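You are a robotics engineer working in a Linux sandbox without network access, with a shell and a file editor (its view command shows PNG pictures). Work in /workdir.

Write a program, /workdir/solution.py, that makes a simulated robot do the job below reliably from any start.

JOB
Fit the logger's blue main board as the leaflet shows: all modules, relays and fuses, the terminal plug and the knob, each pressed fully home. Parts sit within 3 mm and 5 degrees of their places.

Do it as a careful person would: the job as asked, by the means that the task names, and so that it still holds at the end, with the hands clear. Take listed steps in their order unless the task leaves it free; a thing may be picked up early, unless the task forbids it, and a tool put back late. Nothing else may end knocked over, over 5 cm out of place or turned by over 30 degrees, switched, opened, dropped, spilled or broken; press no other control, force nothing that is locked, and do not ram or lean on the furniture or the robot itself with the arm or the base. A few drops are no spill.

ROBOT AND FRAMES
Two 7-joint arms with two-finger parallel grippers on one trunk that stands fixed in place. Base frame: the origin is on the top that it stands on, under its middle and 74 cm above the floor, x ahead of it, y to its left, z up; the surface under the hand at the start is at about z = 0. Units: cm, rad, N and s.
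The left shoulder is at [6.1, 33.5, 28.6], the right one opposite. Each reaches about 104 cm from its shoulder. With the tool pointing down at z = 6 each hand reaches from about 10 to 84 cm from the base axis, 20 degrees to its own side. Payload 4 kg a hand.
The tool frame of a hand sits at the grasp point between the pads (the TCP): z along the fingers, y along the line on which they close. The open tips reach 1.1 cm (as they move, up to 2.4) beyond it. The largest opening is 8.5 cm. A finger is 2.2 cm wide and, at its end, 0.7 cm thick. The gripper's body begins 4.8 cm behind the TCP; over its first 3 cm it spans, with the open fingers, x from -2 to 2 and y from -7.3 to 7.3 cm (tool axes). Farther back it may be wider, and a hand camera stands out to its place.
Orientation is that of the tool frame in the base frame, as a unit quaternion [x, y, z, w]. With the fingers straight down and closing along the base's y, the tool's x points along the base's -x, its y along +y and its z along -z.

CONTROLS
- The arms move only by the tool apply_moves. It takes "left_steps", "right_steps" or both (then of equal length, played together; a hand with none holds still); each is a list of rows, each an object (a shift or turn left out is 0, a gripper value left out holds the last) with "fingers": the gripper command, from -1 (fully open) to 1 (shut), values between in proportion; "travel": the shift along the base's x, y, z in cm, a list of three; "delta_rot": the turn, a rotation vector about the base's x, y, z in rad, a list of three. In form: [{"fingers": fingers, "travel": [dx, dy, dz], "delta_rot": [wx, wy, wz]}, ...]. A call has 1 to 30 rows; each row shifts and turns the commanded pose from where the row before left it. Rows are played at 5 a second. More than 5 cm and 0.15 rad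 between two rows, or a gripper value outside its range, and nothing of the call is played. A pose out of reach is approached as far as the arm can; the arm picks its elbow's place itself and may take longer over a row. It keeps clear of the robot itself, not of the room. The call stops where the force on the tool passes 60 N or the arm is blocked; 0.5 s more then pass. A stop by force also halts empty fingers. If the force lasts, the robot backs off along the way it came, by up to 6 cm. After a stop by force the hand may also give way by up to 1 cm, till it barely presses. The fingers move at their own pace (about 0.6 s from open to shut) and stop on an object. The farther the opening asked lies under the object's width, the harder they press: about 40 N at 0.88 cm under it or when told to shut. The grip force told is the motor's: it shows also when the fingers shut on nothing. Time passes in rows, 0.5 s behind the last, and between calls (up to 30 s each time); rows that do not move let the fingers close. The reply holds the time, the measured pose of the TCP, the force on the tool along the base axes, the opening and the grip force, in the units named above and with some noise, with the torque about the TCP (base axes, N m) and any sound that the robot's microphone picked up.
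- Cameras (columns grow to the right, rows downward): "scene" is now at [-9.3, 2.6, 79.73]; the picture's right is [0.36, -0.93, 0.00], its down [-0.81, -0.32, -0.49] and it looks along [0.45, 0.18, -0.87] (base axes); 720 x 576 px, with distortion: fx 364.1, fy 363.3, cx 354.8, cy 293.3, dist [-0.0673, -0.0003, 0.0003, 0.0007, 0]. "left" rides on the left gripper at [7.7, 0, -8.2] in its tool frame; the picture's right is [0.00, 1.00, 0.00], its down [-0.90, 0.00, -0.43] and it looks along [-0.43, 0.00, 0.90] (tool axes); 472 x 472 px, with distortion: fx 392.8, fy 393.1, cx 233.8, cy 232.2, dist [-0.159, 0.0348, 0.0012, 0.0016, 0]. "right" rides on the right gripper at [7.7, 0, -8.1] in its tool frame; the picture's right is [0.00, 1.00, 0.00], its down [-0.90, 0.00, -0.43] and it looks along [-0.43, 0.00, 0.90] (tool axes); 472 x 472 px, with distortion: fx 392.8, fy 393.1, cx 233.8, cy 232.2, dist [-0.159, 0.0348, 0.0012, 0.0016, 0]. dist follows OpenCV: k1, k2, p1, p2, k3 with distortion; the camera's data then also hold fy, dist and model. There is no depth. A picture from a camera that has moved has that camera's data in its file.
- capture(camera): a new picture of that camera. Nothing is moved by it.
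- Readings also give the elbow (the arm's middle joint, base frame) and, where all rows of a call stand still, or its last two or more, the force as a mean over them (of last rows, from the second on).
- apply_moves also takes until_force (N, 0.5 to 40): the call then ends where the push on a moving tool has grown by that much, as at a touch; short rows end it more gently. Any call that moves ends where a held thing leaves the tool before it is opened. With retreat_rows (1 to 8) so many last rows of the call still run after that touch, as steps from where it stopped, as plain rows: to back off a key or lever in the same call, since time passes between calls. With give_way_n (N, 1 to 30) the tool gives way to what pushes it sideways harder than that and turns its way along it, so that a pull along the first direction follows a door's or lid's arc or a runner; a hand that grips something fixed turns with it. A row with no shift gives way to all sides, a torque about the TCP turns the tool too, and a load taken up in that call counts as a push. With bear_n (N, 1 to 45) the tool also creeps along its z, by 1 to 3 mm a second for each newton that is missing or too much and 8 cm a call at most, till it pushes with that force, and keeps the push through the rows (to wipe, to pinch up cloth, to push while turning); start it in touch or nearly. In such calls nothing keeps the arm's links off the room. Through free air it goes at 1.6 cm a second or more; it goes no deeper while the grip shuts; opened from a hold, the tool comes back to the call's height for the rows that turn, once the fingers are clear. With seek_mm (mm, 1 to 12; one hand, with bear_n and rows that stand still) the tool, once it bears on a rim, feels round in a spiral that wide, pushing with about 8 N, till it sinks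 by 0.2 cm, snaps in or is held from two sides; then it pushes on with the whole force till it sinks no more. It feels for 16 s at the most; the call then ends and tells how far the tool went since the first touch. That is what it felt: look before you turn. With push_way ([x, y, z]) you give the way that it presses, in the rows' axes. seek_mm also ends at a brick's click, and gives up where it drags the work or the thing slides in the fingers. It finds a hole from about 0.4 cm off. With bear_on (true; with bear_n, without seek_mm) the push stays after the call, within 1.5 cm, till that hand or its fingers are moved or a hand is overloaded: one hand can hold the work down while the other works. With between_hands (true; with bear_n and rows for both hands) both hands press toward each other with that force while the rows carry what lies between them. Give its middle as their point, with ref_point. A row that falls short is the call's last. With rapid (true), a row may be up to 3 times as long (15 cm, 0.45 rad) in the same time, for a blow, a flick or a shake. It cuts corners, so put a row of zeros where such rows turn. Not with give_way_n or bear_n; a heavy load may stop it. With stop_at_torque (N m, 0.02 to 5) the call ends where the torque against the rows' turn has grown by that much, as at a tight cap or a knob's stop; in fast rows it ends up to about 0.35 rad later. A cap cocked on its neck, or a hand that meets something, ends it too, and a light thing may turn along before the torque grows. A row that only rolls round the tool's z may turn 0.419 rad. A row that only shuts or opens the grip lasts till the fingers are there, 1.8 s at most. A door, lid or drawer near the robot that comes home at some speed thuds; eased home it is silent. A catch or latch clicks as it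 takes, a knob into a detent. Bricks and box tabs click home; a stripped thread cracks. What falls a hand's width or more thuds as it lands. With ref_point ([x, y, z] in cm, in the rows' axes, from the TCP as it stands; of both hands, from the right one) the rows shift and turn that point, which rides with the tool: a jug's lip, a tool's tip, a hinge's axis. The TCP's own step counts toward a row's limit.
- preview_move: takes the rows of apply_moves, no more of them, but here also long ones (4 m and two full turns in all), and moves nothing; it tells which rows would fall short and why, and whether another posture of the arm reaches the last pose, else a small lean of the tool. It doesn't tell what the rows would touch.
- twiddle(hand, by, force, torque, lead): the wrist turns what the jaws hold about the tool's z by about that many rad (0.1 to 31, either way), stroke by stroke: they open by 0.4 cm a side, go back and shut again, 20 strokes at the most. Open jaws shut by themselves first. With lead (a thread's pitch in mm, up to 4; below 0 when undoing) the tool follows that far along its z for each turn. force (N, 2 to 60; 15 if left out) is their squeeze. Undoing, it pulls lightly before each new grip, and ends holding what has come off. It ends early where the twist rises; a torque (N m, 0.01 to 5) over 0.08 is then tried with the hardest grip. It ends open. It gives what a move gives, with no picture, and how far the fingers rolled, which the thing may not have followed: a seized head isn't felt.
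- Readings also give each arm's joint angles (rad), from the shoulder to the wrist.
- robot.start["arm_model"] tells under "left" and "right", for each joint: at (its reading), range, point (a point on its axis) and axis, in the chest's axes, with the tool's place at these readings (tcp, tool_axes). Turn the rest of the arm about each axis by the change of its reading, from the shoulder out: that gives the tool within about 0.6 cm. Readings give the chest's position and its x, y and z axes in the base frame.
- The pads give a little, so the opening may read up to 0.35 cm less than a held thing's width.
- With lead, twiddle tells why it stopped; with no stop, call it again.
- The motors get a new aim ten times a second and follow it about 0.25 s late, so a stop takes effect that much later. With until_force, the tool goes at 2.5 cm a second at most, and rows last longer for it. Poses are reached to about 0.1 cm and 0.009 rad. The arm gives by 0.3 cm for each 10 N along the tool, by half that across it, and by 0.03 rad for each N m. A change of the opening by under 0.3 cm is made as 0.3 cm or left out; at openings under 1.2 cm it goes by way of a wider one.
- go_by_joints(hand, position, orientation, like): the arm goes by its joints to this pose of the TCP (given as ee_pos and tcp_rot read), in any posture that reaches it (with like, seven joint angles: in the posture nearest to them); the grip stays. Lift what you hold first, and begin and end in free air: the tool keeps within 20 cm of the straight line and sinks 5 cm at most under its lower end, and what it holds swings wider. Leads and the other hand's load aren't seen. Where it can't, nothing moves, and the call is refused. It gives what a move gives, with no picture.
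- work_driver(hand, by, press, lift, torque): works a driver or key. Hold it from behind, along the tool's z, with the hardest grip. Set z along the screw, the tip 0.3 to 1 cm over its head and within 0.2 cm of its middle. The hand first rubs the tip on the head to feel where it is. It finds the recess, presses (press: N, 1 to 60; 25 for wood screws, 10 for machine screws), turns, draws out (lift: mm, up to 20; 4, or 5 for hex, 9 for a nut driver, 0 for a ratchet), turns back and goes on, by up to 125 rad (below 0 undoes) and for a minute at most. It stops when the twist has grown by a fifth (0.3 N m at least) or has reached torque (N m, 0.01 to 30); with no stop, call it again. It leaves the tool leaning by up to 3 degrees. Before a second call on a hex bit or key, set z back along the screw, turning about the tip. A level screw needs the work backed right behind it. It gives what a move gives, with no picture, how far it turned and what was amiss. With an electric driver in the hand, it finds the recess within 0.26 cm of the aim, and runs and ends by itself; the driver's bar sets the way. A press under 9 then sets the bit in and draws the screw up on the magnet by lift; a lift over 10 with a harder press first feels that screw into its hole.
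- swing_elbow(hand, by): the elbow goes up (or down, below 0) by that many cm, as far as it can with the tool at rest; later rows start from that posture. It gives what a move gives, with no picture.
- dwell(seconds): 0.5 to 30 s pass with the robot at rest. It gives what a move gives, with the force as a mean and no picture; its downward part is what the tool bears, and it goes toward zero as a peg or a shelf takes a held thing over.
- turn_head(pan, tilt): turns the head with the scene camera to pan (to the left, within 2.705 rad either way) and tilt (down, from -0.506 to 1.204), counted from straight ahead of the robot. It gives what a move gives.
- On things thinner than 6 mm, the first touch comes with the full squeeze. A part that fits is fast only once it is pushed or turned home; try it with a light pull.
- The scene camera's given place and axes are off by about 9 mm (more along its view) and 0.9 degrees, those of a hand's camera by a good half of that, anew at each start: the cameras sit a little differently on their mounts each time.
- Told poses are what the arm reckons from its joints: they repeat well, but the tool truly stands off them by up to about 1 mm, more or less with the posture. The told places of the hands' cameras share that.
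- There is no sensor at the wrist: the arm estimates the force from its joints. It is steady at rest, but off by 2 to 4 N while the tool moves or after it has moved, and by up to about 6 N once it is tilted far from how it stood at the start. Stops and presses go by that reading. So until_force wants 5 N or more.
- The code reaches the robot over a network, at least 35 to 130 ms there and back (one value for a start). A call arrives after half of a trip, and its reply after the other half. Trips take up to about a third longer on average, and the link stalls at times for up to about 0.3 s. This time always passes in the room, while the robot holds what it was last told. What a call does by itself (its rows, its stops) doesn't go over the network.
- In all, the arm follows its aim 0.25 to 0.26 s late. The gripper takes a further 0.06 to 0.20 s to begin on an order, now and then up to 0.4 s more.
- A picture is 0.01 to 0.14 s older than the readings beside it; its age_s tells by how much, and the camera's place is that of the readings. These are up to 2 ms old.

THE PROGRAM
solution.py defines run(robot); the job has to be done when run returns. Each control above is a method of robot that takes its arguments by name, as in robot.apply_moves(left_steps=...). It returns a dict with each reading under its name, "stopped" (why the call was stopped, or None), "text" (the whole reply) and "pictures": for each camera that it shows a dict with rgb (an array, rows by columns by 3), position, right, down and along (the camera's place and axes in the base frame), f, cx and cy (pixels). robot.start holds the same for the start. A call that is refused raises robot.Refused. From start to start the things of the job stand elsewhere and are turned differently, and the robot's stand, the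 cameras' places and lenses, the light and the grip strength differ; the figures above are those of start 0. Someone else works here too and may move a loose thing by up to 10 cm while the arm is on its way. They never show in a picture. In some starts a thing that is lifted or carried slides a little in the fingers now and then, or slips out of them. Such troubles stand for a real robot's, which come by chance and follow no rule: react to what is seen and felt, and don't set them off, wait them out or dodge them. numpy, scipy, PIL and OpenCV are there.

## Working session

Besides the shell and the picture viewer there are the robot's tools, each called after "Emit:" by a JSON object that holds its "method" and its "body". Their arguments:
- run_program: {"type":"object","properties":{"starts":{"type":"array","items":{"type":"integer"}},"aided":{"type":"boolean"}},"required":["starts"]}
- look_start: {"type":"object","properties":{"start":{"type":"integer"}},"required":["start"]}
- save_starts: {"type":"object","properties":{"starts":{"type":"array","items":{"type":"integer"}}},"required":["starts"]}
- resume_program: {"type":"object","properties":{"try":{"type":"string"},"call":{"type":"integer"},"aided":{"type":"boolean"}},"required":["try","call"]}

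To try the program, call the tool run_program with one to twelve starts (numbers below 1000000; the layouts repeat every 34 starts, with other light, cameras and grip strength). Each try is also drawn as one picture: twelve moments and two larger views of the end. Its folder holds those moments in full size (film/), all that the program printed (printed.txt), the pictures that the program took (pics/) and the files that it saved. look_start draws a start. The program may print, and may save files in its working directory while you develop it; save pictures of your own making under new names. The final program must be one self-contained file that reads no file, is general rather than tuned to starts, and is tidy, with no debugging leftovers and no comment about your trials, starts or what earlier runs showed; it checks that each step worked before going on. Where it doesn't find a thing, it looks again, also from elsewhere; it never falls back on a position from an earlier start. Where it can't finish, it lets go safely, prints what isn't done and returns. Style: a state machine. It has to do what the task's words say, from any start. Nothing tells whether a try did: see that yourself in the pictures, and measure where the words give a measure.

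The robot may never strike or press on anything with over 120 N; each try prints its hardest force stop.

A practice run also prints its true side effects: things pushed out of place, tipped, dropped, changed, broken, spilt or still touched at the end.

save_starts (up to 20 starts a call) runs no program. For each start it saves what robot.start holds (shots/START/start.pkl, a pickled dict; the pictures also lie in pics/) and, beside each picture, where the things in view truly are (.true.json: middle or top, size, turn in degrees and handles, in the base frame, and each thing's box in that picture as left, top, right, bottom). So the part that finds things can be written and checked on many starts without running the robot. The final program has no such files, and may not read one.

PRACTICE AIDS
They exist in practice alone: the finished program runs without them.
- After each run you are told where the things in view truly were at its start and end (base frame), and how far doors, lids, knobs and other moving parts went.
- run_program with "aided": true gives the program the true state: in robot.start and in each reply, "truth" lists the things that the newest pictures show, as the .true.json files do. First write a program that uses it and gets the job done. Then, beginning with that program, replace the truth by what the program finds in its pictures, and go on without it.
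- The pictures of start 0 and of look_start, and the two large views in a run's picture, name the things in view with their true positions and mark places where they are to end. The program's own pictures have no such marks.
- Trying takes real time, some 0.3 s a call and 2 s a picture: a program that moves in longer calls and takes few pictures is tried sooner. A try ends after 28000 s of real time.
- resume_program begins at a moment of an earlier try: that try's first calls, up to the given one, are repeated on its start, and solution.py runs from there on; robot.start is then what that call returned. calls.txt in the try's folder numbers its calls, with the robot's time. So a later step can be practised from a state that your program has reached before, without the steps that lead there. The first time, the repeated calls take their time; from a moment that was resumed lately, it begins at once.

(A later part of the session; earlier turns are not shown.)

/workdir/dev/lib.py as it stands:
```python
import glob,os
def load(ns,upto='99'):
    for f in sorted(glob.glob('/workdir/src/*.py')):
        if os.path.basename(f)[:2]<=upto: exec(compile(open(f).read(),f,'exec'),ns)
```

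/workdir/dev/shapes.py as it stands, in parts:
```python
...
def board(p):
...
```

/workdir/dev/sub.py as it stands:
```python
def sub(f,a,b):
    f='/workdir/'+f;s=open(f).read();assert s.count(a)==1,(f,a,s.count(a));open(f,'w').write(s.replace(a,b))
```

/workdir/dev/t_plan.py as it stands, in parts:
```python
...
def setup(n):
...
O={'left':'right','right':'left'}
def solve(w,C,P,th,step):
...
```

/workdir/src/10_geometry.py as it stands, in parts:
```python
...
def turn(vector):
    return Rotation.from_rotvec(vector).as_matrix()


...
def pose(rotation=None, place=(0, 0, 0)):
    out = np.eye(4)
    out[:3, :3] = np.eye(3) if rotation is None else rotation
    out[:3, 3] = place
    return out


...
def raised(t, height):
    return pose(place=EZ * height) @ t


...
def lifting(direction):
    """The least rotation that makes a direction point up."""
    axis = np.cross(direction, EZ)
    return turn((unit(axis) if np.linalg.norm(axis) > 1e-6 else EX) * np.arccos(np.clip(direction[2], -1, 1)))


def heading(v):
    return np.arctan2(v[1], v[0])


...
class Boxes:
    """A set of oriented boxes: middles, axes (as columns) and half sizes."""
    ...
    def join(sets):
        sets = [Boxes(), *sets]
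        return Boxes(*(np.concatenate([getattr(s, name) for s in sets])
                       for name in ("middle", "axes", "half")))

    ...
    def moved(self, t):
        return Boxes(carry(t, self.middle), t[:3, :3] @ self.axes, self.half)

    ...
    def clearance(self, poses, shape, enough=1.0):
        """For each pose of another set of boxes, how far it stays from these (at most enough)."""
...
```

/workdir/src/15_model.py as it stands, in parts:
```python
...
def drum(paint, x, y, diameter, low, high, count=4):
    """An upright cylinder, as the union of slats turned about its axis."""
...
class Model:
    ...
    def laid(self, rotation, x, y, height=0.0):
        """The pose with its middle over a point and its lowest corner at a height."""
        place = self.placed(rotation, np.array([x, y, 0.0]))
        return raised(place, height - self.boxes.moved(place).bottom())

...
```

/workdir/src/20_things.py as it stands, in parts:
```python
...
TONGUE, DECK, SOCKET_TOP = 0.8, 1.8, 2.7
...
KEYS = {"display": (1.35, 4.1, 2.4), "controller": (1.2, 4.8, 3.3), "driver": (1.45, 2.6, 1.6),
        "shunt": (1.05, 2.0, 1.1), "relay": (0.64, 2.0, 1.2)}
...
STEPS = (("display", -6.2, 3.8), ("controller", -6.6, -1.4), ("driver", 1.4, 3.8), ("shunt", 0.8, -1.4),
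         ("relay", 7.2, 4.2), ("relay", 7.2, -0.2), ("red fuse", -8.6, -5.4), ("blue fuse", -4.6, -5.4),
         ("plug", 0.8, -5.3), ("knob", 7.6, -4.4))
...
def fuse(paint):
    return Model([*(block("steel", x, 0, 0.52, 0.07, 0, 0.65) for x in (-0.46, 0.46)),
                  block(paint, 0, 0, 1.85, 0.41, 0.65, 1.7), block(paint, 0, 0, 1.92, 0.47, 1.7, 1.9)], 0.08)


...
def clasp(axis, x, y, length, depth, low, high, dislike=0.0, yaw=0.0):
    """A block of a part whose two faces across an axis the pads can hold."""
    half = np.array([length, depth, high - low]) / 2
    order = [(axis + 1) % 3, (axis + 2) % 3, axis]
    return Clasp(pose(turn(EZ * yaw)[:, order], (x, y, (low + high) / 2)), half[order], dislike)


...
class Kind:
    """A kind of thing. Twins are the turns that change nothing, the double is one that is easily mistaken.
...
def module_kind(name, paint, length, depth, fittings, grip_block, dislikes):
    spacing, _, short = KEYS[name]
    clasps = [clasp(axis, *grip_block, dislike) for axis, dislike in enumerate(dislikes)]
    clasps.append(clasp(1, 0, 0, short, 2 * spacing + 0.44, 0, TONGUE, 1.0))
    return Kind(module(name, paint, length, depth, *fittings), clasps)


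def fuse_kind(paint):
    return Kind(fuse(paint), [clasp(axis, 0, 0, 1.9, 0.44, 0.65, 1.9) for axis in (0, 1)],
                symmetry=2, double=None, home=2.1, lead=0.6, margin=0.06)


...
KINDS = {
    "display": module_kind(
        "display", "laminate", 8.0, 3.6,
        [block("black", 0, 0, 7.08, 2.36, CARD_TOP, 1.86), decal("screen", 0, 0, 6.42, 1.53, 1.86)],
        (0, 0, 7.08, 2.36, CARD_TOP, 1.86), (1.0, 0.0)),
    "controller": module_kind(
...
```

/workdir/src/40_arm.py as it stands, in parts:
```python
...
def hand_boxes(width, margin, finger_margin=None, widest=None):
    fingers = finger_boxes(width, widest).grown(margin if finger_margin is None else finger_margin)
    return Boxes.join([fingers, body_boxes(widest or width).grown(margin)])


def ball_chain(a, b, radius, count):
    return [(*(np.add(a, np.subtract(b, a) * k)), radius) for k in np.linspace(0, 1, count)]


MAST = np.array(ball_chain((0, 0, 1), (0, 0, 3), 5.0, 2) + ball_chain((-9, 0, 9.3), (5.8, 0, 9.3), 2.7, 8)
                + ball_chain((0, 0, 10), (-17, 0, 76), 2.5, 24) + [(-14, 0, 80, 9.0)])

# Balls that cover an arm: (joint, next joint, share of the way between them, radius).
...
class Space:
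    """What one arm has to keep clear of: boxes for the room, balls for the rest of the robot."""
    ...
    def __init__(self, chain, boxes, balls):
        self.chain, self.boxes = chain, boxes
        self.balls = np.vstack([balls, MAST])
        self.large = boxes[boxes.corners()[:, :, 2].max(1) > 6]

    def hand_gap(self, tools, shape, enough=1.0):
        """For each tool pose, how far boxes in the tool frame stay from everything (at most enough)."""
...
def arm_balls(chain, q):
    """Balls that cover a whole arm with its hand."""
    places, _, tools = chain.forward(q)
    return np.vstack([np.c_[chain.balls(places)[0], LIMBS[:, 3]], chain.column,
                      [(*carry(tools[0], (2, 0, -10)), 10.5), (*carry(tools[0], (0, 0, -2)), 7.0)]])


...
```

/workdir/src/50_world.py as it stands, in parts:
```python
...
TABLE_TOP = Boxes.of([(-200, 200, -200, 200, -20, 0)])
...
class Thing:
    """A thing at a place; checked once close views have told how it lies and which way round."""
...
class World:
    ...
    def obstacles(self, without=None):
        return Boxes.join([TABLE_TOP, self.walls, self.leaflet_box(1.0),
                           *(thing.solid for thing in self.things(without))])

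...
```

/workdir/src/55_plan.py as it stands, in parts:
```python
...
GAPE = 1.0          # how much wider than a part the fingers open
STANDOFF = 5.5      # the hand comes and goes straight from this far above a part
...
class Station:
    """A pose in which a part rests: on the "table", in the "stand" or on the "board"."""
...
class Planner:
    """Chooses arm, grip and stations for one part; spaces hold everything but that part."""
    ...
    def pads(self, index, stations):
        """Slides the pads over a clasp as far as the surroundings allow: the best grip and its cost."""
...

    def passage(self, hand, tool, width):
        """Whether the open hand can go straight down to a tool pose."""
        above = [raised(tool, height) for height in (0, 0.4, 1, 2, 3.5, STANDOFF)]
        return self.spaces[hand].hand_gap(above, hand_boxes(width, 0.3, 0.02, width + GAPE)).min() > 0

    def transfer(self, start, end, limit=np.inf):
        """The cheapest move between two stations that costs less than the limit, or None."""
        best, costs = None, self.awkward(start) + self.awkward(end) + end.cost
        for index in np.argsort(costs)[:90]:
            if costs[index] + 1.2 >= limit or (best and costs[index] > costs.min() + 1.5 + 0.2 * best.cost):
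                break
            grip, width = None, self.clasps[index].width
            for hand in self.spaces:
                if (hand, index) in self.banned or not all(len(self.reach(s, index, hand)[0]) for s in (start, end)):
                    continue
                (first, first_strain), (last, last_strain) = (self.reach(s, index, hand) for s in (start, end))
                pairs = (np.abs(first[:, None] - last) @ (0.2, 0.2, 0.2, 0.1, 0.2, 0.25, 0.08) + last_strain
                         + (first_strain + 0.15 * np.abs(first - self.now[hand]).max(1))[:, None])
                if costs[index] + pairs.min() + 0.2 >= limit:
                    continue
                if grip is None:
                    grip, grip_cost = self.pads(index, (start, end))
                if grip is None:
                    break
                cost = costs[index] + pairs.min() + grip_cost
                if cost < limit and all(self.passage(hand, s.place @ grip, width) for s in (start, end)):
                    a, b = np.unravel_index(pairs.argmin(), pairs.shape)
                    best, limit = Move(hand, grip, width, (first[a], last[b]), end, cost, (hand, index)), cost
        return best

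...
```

```bash
cd /workdir; cat > /tmp/d.py <<'E'
import sys;sys.path.insert(0,'/workdir/dev')
from t_plan import *
for n,name,step in((10,'blue fuse',7),(8,'shunt',3)):
    w,C,P=setup(n);th=[t for t in w.loose if t.kind is KINDS[name]][0]
    for i in range(step):
        c=[t for t in w.loose if t.kind is KINDS[STEPS[i][0]]]
        if c: w.loose.remove(c[0])
        w.fitted.add(i)
    print(th.middle,th.place[:3,:3].T,w.board[:3,3],heading(w.board[:3,0]))
    sp={h:Space(C[h],w.obstacles(th),arm_balls(C[O[h]],P[O[h]])) for h in C}
    pl=Planner(th.kind,sp,P,w.table);s=Station(th.place);a=pl.awkward(s)
    for i in np.argsort(a)[:np.isfinite(a).sum()]:
        T=s.place@pl.tools[i];g,c=pl.pads(i,[s]);r=[len(pl.reach(s,i,h)[0]) for h in C]
        if g is not None and max(r): print(i,'%.1f'%a[i],T[:3,2],T[:3,0],r,'%.1f'%c,[pl.passage(h,s.place@g,pl.clasps[i].width) for h in C])
E
python3 /tmp/d.py
```

```text
[13.4  2.8  0.2] [[ 1.   0.3  0. ]
 [-0.   0.   1. ]
 [ 0.3 -1.   0. ]] [ 23.2 -18.6   0. ] -1.7453292519943295
60 0.5 [ 0.1 -0.5 -0.8] [-0.2  0.8 -0.5] [0, 20] 1.7 [np.False_, np.False_]
61 0.5 [ 0.1 -0.5 -0.8] [ 0.2 -0.8  0.5] [0, 20] 1.7 [np.False_, np.False_]
88 0.7 [-0.2  0.6 -0.8] [-0.2  0.8  0.6] [32, 0] 1.7 [np.False_, np.False_]
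90 0.9 [-0.2  0.7 -0.7] [-0.2  0.7  0.7] [32, 0] 1.8 [np.False_, np.False_]
89 1.0 [-0.2  0.6 -0.8] [ 0.2 -0.8 -0.6] [33, 0] 1.7 [np.False_, np.False_]
92 1.2 [-0.2  0.7 -0.7] [-0.2  0.6  0.7] [27, 0] 1.8 [np.False_, np.False_]
94 1.5 [-0.2  0.8 -0.6] [-0.2  0.6  0.8] [27, 0] 1.7 [np.False_, np.False_]
[ 8.4 -3.4  1. ] [[ 0.6 -0.8  0. ]
 [ 0.8  0.6  0. ]
 [ 0.   0.   1. ]] [ 25.7 -14.1   0. ] -2.9845130209103035
221 0.5 [-0.1  0.1 -1. ] [ 0.6 -0.8 -0.2] [27, 14] 0.6 [np.False_, np.False_]
220 0.5 [-0.1  0.1 -1. ] [-0.6  0.8  0.2] [27, 15] 0.6 [np.False_, np.False_]
223 0.6 [-0.1  0.2 -1. ] [ 0.6 -0.8 -0.3] [25, 0] 0.6 [np.False_, np.False_]
222 0.6 [-0.1  0.2 -1. ] [-0.6  0.8  0.3] [25, 0] 0.6 [np.False_, np.False_]
224 0.6 [-0.2  0.3 -0.9] [-0.5  0.8  0.3] [27, 0] 0.7 [np.False_, np.False_]
225 0.6 [-0.2  0.3 -0.9] [ 0.5 -0.8 -0.3] [27, 0] 0.7 [np.False_, np.False_]
92 0.7 [-0.5 -0.4 -0.8] [ 0.6  0.4 -0.6] [25, 30] 0.9 [np.False_, np.False_]
93 0.7 [-0.5 -0.4 -0.8] [-0.6 -0.4  0.6] [25, 30] 0.9 [np.False_, np.False_]
226 0.7 [-0.2  0.3 -0.9] [-0.5  0.7  0.4] [28, 0] 0.8 [np.False_, np.False_]
227 0.7 [-0.2  0.3 -0.9] [ 0.5 -0.7 -0.4] [28, 0] 0.8 [np.False_, np.False_]
228 0.9 [-0.3  0.4 -0.9] [-0.5  0.7  0.5] [28, 0] 0.8 [np.False_, np.False_]
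229 0.9 [-0.3  0.4 -0.9] [ 0.5 -0.7 -0.5] [28, 0] 0.8 [np.False_, np.False_]
91 0.9 [-0.6 -0.4 -0.7] [-0.6 -0.4  0.7] [22, 30] 0.9 [np.False_, np.False_]
90 0.9 [-0.6 -0.4 -0.7] [ 0.6  0.4 -0.7] [22, 30] 0.9 [np.False_, np.False_]
230 1.0 [-0.3  0.5 -0.8] [-0.5  0.7  0.6] [28, 0] 0.8 [np.False_, np.False_]
231 1.0 [-0.3  0.5 -0.8] [ 0.5 -0.7 -0.6] [28, 0] 0.8 [np.False_, np.False_]
89 1.0 [-0.6 -0.4 -0.6] [-0.5 -0.4  0.8] [23, 35] 0.9 [np.False_, np.False_]
232 1.1 [-0.4  0.5 -0.8] [-0.4  0.6  0.6] [28, 0] 0.9 [np.False_, np.False_]
87 1.2 [-0.7 -0.5 -0.6] [-0.5 -0.3  0.8] [25, 31] 0.9 [np.False_, np.False_]
88 1.3 [-0.6 -0.4 -0.6] [ 0.5  0.4 -0.8] [23, 35] 0.9 [np.False_, np.False_]
234 1.3 [-0.4  0.6 -0.7] [-0.4  0.6  0.7] [30, 0] 0.8 [np.False_, np.False_]
85 1.4 [-0.7 -0.5 -0.5] [-0.4 -0.3  0.9] [23, 30] 0.9 [np.False_, np.False_]
233 1.4 [-0.4  0.5 -0.8] [ 0.4 -0.6 -0.6] [28, 0] 0.9 [np.False_, np.False_]
236 1.5 [-0.4  0.6 -0.6] [-0.4  0.5  0.8] [30, 0] 0.9 [np.False_, np.False_]
83 1.8 [-0.7 -0.5 -0.4] [-0.3 -0.2  0.9] [25, 26] 0.9 [np.False_, np.False_]
238 1.8 [-0.5  0.7 -0.6] [-0.3  0.5  0.8] [26, 0] 0.9 [np.False_, np.False_]
240 2.2 [-0.5  0.7 -0.5] [-0.3  0.4  0.9] [20, 0] 0.8 [np.False_, np.False_]
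```

```bash
cd /workdir; python3 - <<'E'
import sys;sys.path.insert(0,'/workdir/dev')
from sub import sub
sub('src/40_arm.py','''MAST = np.array(ball_chain((0, 0, 1), (0, 0, 3), 5.0, 2) + ball_chain((-9, 0, 9.3), (5.8, 0, 9.3), 2.7, 8)
                + ball_chain((0, 0, 10), (-17, 0, 76), 2.5, 24) + [(-14, 0, 80, 9.0)])
''','''MAST = Boxes.join([drum("black", 0, 0, 10.2, 0, 4.2)[1],
                   Boxes.of([(-3.5, 3.5, -3.5, 3.5, 0, 9), (-11.4, 8.4, -2.9, 2.9, 7.6, 10.9)]),
                   Boxes.of([(-2.1, 2.1, -2.1, 2.1, z, z + 11) for z in range(0, 66, 11)])
                   .moved(pose(turn(EY * -0.253), (0, 0, 10)))])
HEAD = (-14, 0, 80, 9.0)
''')
sub('src/40_arm.py','''        self.balls = np.vstack([balls, MAST])''','''        self.balls = np.vstack([balls, HEAD])''')
sub('src/50_world.py','[TABLE_TOP, self.walls,','[TABLE_TOP, MAST, self.walls,')
sub('src/55_plan.py','''        """Whether the open hand can go straight down to a tool pose."""
        above = [raised(tool, height) for height in (0, 0.4, 1, 2, 3.5, STANDOFF)]
        return self.spaces[hand].hand_gap(above, hand_boxes(width, 0.3, 0.02, width + GAPE)).min() > 0
''','''        """The standoff from which the open hand has a straight way to a grip: above it, else behind it; or None."""
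        tool, shape = station.place @ grip, hand_boxes(width, 0.3, 0.02, width + GAPE)
        for way in (EZ, tool[:3, 2] / tool[2, 2])[:2 if station.where == "table" else 1]:
            tools = [pose(place=way * height) @ tool for height in (0, 0.4, 1, 2, 3.5, STANDOFF)]
            if self.spaces[hand].hand_gap(tools, shape).min() > 0:
                return tools[-1]
        return None
''')
sub('src/55_plan.py','def passage(self, hand, tool, width):','def passage(self, hand, station, grip, width):')
sub('src/55_plan.py','all(self.passage(hand, s.place @ grip, width) for s in (start, end))','all(self.passage(hand, s, grip, width) is not None for s in (start, end))')
E
sed -i 's/pl.passage(h,s.place@g,pl.clasps\[i\].width)/pl.passage(h,s,g,pl.clasps[i].width) is not None/' /tmp/d.py;  python3 /tmp/d.py | head -40; python3 dev/t_plan.py "[8,10]"
```

```text
[13.4  2.8  0.2] [[ 1.   0.3  0. ]
 [-0.   0.   1. ]
 [ 0.3 -1.   0. ]] [ 23.2 -18.6   0. ] -1.7453292519943295
60 0.9 [ 0.1 -0.5 -0.8] [-0.2  0.8 -0.5] [0, 20] 1.7 [False, False]
61 0.9 [ 0.1 -0.5 -0.8] [ 0.2 -0.8  0.5] [0, 20] 1.7 [False, False]
90 1.1 [-0.2  0.7 -0.7] [-0.2  0.7  0.7] [32, 0] 1.8 [False, False]
92 1.2 [-0.2  0.7 -0.7] [-0.2  0.6  0.7] [27, 0] 1.8 [False, False]
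94 1.5 [-0.2  0.8 -0.6] [-0.2  0.6  0.8] [27, 0] 1.7 [False, False]
[ 8.4 -3.4  1. ] [[ 0.6 -0.8  0. ]
 [ 0.8  0.6  0. ]
 [ 0.   0.   1. ]] [ 25.7 -14.1   0. ] -2.9845130209103035
226 0.8 [-0.2  0.3 -0.9] [-0.5  0.7  0.4] [28, 0] 0.8 [True, True]
227 0.8 [-0.2  0.3 -0.9] [ 0.5 -0.7 -0.4] [28, 0] 0.8 [True, True]
224 0.8 [-0.2  0.3 -0.9] [-0.5  0.8  0.3] [27, 0] 0.7 [True, True]
225 0.8 [-0.2  0.3 -0.9] [ 0.5 -0.8 -0.3] [27, 0] 0.7 [True, True]
229 0.9 [-0.3  0.4 -0.9] [ 0.5 -0.7 -0.5] [28, 0] 0.8 [True, True]
228 0.9 [-0.3  0.4 -0.9] [-0.5  0.7  0.5] [28, 0] 0.8 [True, True]
222 0.9 [-0.1  0.2 -1. ] [-0.6  0.8  0.3] [25, 0] 0.6 [False, False]
223 0.9 [-0.1  0.2 -1. ] [ 0.6 -0.8 -0.3] [25, 0] 0.6 [False, False]
231 1.0 [-0.3  0.5 -0.8] [ 0.5 -0.7 -0.6] [28, 0] 0.8 [True, True]
230 1.0 [-0.3  0.5 -0.8] [-0.5  0.7  0.6] [28, 0] 0.8 [True, True]
232 1.1 [-0.4  0.5 -0.8] [-0.4  0.6  0.6] [28, 0] 0.9 [True, True]
90 1.2 [-0.6 -0.4 -0.7] [ 0.6  0.4 -0.7] [22, 30] 0.9 [False, False]
91 1.2 [-0.6 -0.4 -0.7] [-0.6 -0.4  0.7] [22, 30] 0.9 [False, False]
89 1.3 [-0.6 -0.4 -0.6] [-0.5 -0.4  0.8] [23, 35] 0.9 [False, False]
88 1.3 [-0.6 -0.4 -0.6] [ 0.5  0.4 -0.8] [23, 35] 0.9 [False, False]
87 1.3 [-0.7 -0.5 -0.6] [-0.5 -0.3  0.8] [25, 31] 0.9 [False, False]
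234 1.3 [-0.4  0.6 -0.7] [-0.4  0.6  0.7] [30, 0] 0.8 [True, True]
85 1.4 [-0.7 -0.5 -0.5] [-0.4 -0.3  0.9] [23, 30] 0.9 [True, True]
233 1.4 [-0.4  0.5 -0.8] [ 0.4 -0.6 -0.6] [28, 0] 0.9 [True, True]
236 1.5 [-0.4  0.6 -0.6] [-0.4  0.5  0.8] [30, 0] 0.9 [True, True]
83 1.8 [-0.7 -0.5 -0.4] [-0.3 -0.2  0.9] [25, 26] 0.9 [True, True]
238 1.8 [-0.5  0.7 -0.6] [-0.3  0.5  0.8] [26, 0] 0.9 [True, True]
240 2.2 [-0.5  0.7 -0.5] [-0.3  0.4  0.9] [20, 0] 0.8 [True, True]
8 [array([-0.2,  0.1,  0.8]), array([-0.6,  0.1,  0.8])] disp R0>0b:2.1 | cont R0>0b:2.0 | shun L20l>20lb:4.0 | rela R45l>45ht:4.5 L0>0b:1.5 | rela R45l>45ht:4.4 R10l>10lb:2.3 | red  L43l>45hb:7.0 | blue R23l>65hb:7.6 | plug R45l>45ht:5.0 L0>0b:1.4 | knob L5h>5hb:3.0
10 [array([0. , 0.1, 0.8]), array([-0.6,  0.1,  0.8])] disp L0>0b:1.8 | cont L5l>5lb:2.5 | driv L15l>15lb:3.2 | shun R10l>10lb:3.7 | rela R25l>25lt_:4.0 R50h>40lb:5.4 | rela R30l>60ht:5.1 R20l>20lb:2.8 | red  L7l>7lt_:3.2 L43l>45hb:7.1 | blue FAIL | plug R60h>30lb:6.7 | knob L5h>5hb:3.0 (8s)
```

```bash
cd /workdir; cat > /tmp/d.py <<'E'
import sys;sys.path.insert(0,'/workdir/dev')
from t_plan import *
for n,name,step in((10,'blue fuse',7),):
    w,C,P=setup(n);th=[t for t in w.loose if t.kind is KINDS[name]][0]
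    for i in range(step):
        c=[t for t in w.loose if t.kind is KINDS[STEPS[i][0]]]
        if c: w.loose.remove(c[0])
        w.fitted.add(i)
    sp={h:Space(C[h],w.obstacles(th),arm_balls(C[O[h]],P[O[h]])) for h in C}
    pl=Planner(th.kind,sp,P,w.table);s=Station(th.place);a=pl.awkward(s)
    for i in range(44,102,2):
        T=s.place@pl.tools[i];g,c=pl.pads(i,[s]);r=[len(pl.reach(s,i,h)[0]) for h in C]
        B=pl.boxes;sh=hand_boxes(1.9,.3,.02,2.9)
        gs=np.array([B[[k]].clearance((s.place@g)[None],sh)[0] for k in range(len(B))]) if g is not None else np.zeros(1)
        print(i,'%.1f'%a[i],T[:3,2],r,'%.1f'%c,np.argsort(gs)[:2],np.sort(gs)[:2].round(2).tolist())
E
python3 /tmp/d.py
```

```text
44 inf [ 0.3 -0.9 -0.3] [0, 0] 1.4 [0 1] [-5.55, 1.0]
46 inf [ 0.3 -0.9 -0.4] [0, 0] 1.6 [0 1] [-4.44, 1.0]
48 inf [ 0.2 -0.8 -0.5] [0, 0] 1.7 [0 1] [-3.3, 1.0]
50 inf [ 0.2 -0.8 -0.5] [0, 0] 1.7 [0 1] [-2.13, 1.0]
52 inf [ 0.2 -0.8 -0.6] [0, 0] 1.8 [0 6] [-0.95, 0.8]
54 1.3 [ 0.2 -0.7 -0.7] [0, 0] 1.8 [0 6] [0.06, 0.23]
56 0.9 [ 0.2 -0.6 -0.7] [0, 0] 1.8 [6 0] [-0.37, 0.06]
58 0.9 [ 0.2 -0.6 -0.8] [0, 0] 1.8 [6 0] [-0.98, 0.06]
60 0.9 [ 0.1 -0.5 -0.8] [0, 20] 1.7 [6 0] [-1.32, 0.05]
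62 inf [ 0.1 -0.4 -0.9] [0, 0] 1.6 [6 0] [-1.96, 0.05]
64 inf [ 0.1 -0.4 -0.9] [0, 0] 1.5 [6 0] [-2.21, 0.05]
66 inf [ 0.1 -0.3 -1. ] [0, 0] 1.3 [6 0] [-2.21, 0.05]
68 inf [ 0.1 -0.2 -1. ] [0, 0] 1.2 [6 0] [-2.21, 0.04]
70 inf [ 0.  -0.1 -1. ] [0, 0] 1.1 [6 0] [-2.21, 0.04]
72 inf [ 0. -0. -1.] [0, 0] 0.9 [6 0] [-2.21, 0.04]
74 inf [-0.   0.1 -1. ] [0, 0] 1.0 [6 0] [-2.16, 0.04]
76 inf [-0.   0.1 -1. ] [0, 0] 1.1 [6 0] [-2.11, 0.05]
78 inf [-0.1  0.2 -1. ] [0, 0] 1.2 [6 0] [-1.94, 0.05]
80 inf [-0.1  0.3 -1. ] [0, 0] 1.3 [6 0] [-1.8, 0.05]
82 inf [-0.1  0.4 -0.9] [0, 0] 1.5 [6 0] [-1.62, 0.05]
84 inf [-0.1  0.5 -0.9] [0, 0] 1.6 [6 0] [-1.43, 0.05]
86 inf [-0.2  0.5 -0.8] [0, 0] 1.7 [6 0] [-1.29, 0.06]
88 inf [-0.2  0.6 -0.8] [0, 0] 1.7 [6 0] [-1.09, 0.06]
90 1.1 [-0.2  0.7 -0.7] [32, 0] 1.8 [6 0] [-0.78, 0.06]
92 1.2 [-0.2  0.7 -0.7] [27, 0] 1.8 [6 0] [-0.25, 0.06]
94 1.5 [-0.2  0.8 -0.6] [27, 0] 1.7 [93  0] [-0.02, 0.06]
96 inf [-0.2  0.8 -0.5] [0, 0] 1.7 [18 43] [-0.41, -0.17]
98 inf [-0.2  0.9 -0.5] [0, 0] 1.6 [93 18] [-1.02, -1.0]
100 inf [-0.3  0.9 -0.4] [0, 0] 1.5 [93 92] [-2.1, -1.89]
```

```bash
cd /workdir; python3 - <<'E'
import sys;sys.path.insert(0,'/workdir/dev')
from sub import sub
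sub('src/20_things.py','''    return Kind(fuse(paint), [clasp(axis, 0, 0, 1.9, 0.44, 0.65, 1.9) for axis in (0, 1)],
                symmetry''','''    clasps = [*(clasp(axis, 0, 0, 1.9, 0.44, 0.65, 1.9) for axis in (0, 1)), clasp(2, 0, 0, 1.9, 0.44, 0, 1.9, 3.0)]
    return Kind(fuse(paint), clasps, symmetry''')
sub('src/20_things.py','''    spacing, _, short = KEYS[name]
''','''    spacing, long, short = KEYS[name]
''')
sub('src/20_things.py','''    clasps.append(clasp(1, 0, 0, short, 2 * spacing + 0.44, 0, TONGUE, 1.0))
''','''    clasps += [clasp(1, 0, 0, short, 2 * spacing + 0.44, 0, TONGUE, 1.0),
               clasp(0, 0, spacing, long, 0.44, 0, TONGUE, 1.5)]
''')
E
cat > dev/t_sides.py <<'E'
from t_plan import *
for step,(name,x,y) in enumerate(STEPS):
    if step in(5,7): continue
    k=KINDS[name]
    for up in k.sides:
        w,C,P=setup(int(sys.argv[1]))
        for i in range(step+1):
            w.loose.remove([t for t in w.loose if t.kind is KINDS[STEPS[i][0]]][0])
            if i<step: w.fitted.add(i)
        th=Thing(k,k.model.laid(turn(EZ*1.)@lifting(up),22,-12));w.loose.append(th)
        print(name,up.round(2).tolist(),solve(w,C,P,th,step),flush=True)
E
export OMP_NUM_THREADS=1 OPENBLAS_NUM_THREADS=1
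(timeout 560 python3 dev/t_sides.py 4 > /tmp/p0.txt 2>&1 &  python3 dev/t_plan.py "[10]"; wait); cat /tmp/p0.txt
```

```text
10 [array([0. , 0.1, 0.8]), array([-0.6,  0.1,  0.8])] disp L0>0b:1.8 | cont L5l>5lb:2.5 | driv L15l>15lb:3.2 | shun R10l>10lb:3.7 | rela R25l>25lt_:4.0 R50h>40lb:5.4 (7s) | rela R30l>60ht:5.1 R20l>20lb:2.8 | red  L7l>7lt_:3.2 L43l>45hb:7.1 (7s) | blue R10l>10lt_:7.1 R48h>40lb:6.5 (8s) | plug R60h>30lb:6.7 | knob L5h>5hb:3.0 (6s)
display [0.0, 0.0, -1.0] FAIL (50s)
display [0.0, 0.0, 1.0] L0>0b:1.9
controller [-0.0, -0.0, -1.0] FAIL (58s)
controller [0.0, 0.0, 1.0] L0>0b:2.1
controller [0.0, -0.77, -0.64] FAIL (74s)
driver [0.0, 0.0, 1.0] L0>0b:1.9
driver [0.0, 0.0, -1.0] FAIL (95s)
driver [0.0, -0.91, -0.42] FAIL (98s)
driver [-0.59, -0.0, -0.81] R19l>25ht_:5.2 R60h>40lb:6.9 (22s)
driver [-0.0, 0.91, -0.42] R50l>65ht:9.5 R0>0b:1.6
driver [-0.99, -0.0, -0.17] R45h>55lb:7.6
driver [0.98, 0.0, -0.18] R10l>10lt_:3.3 R45l>55hb:6.4 (9s)
shunt [0.0, 0.0, -1.0] FAIL (148s)
```

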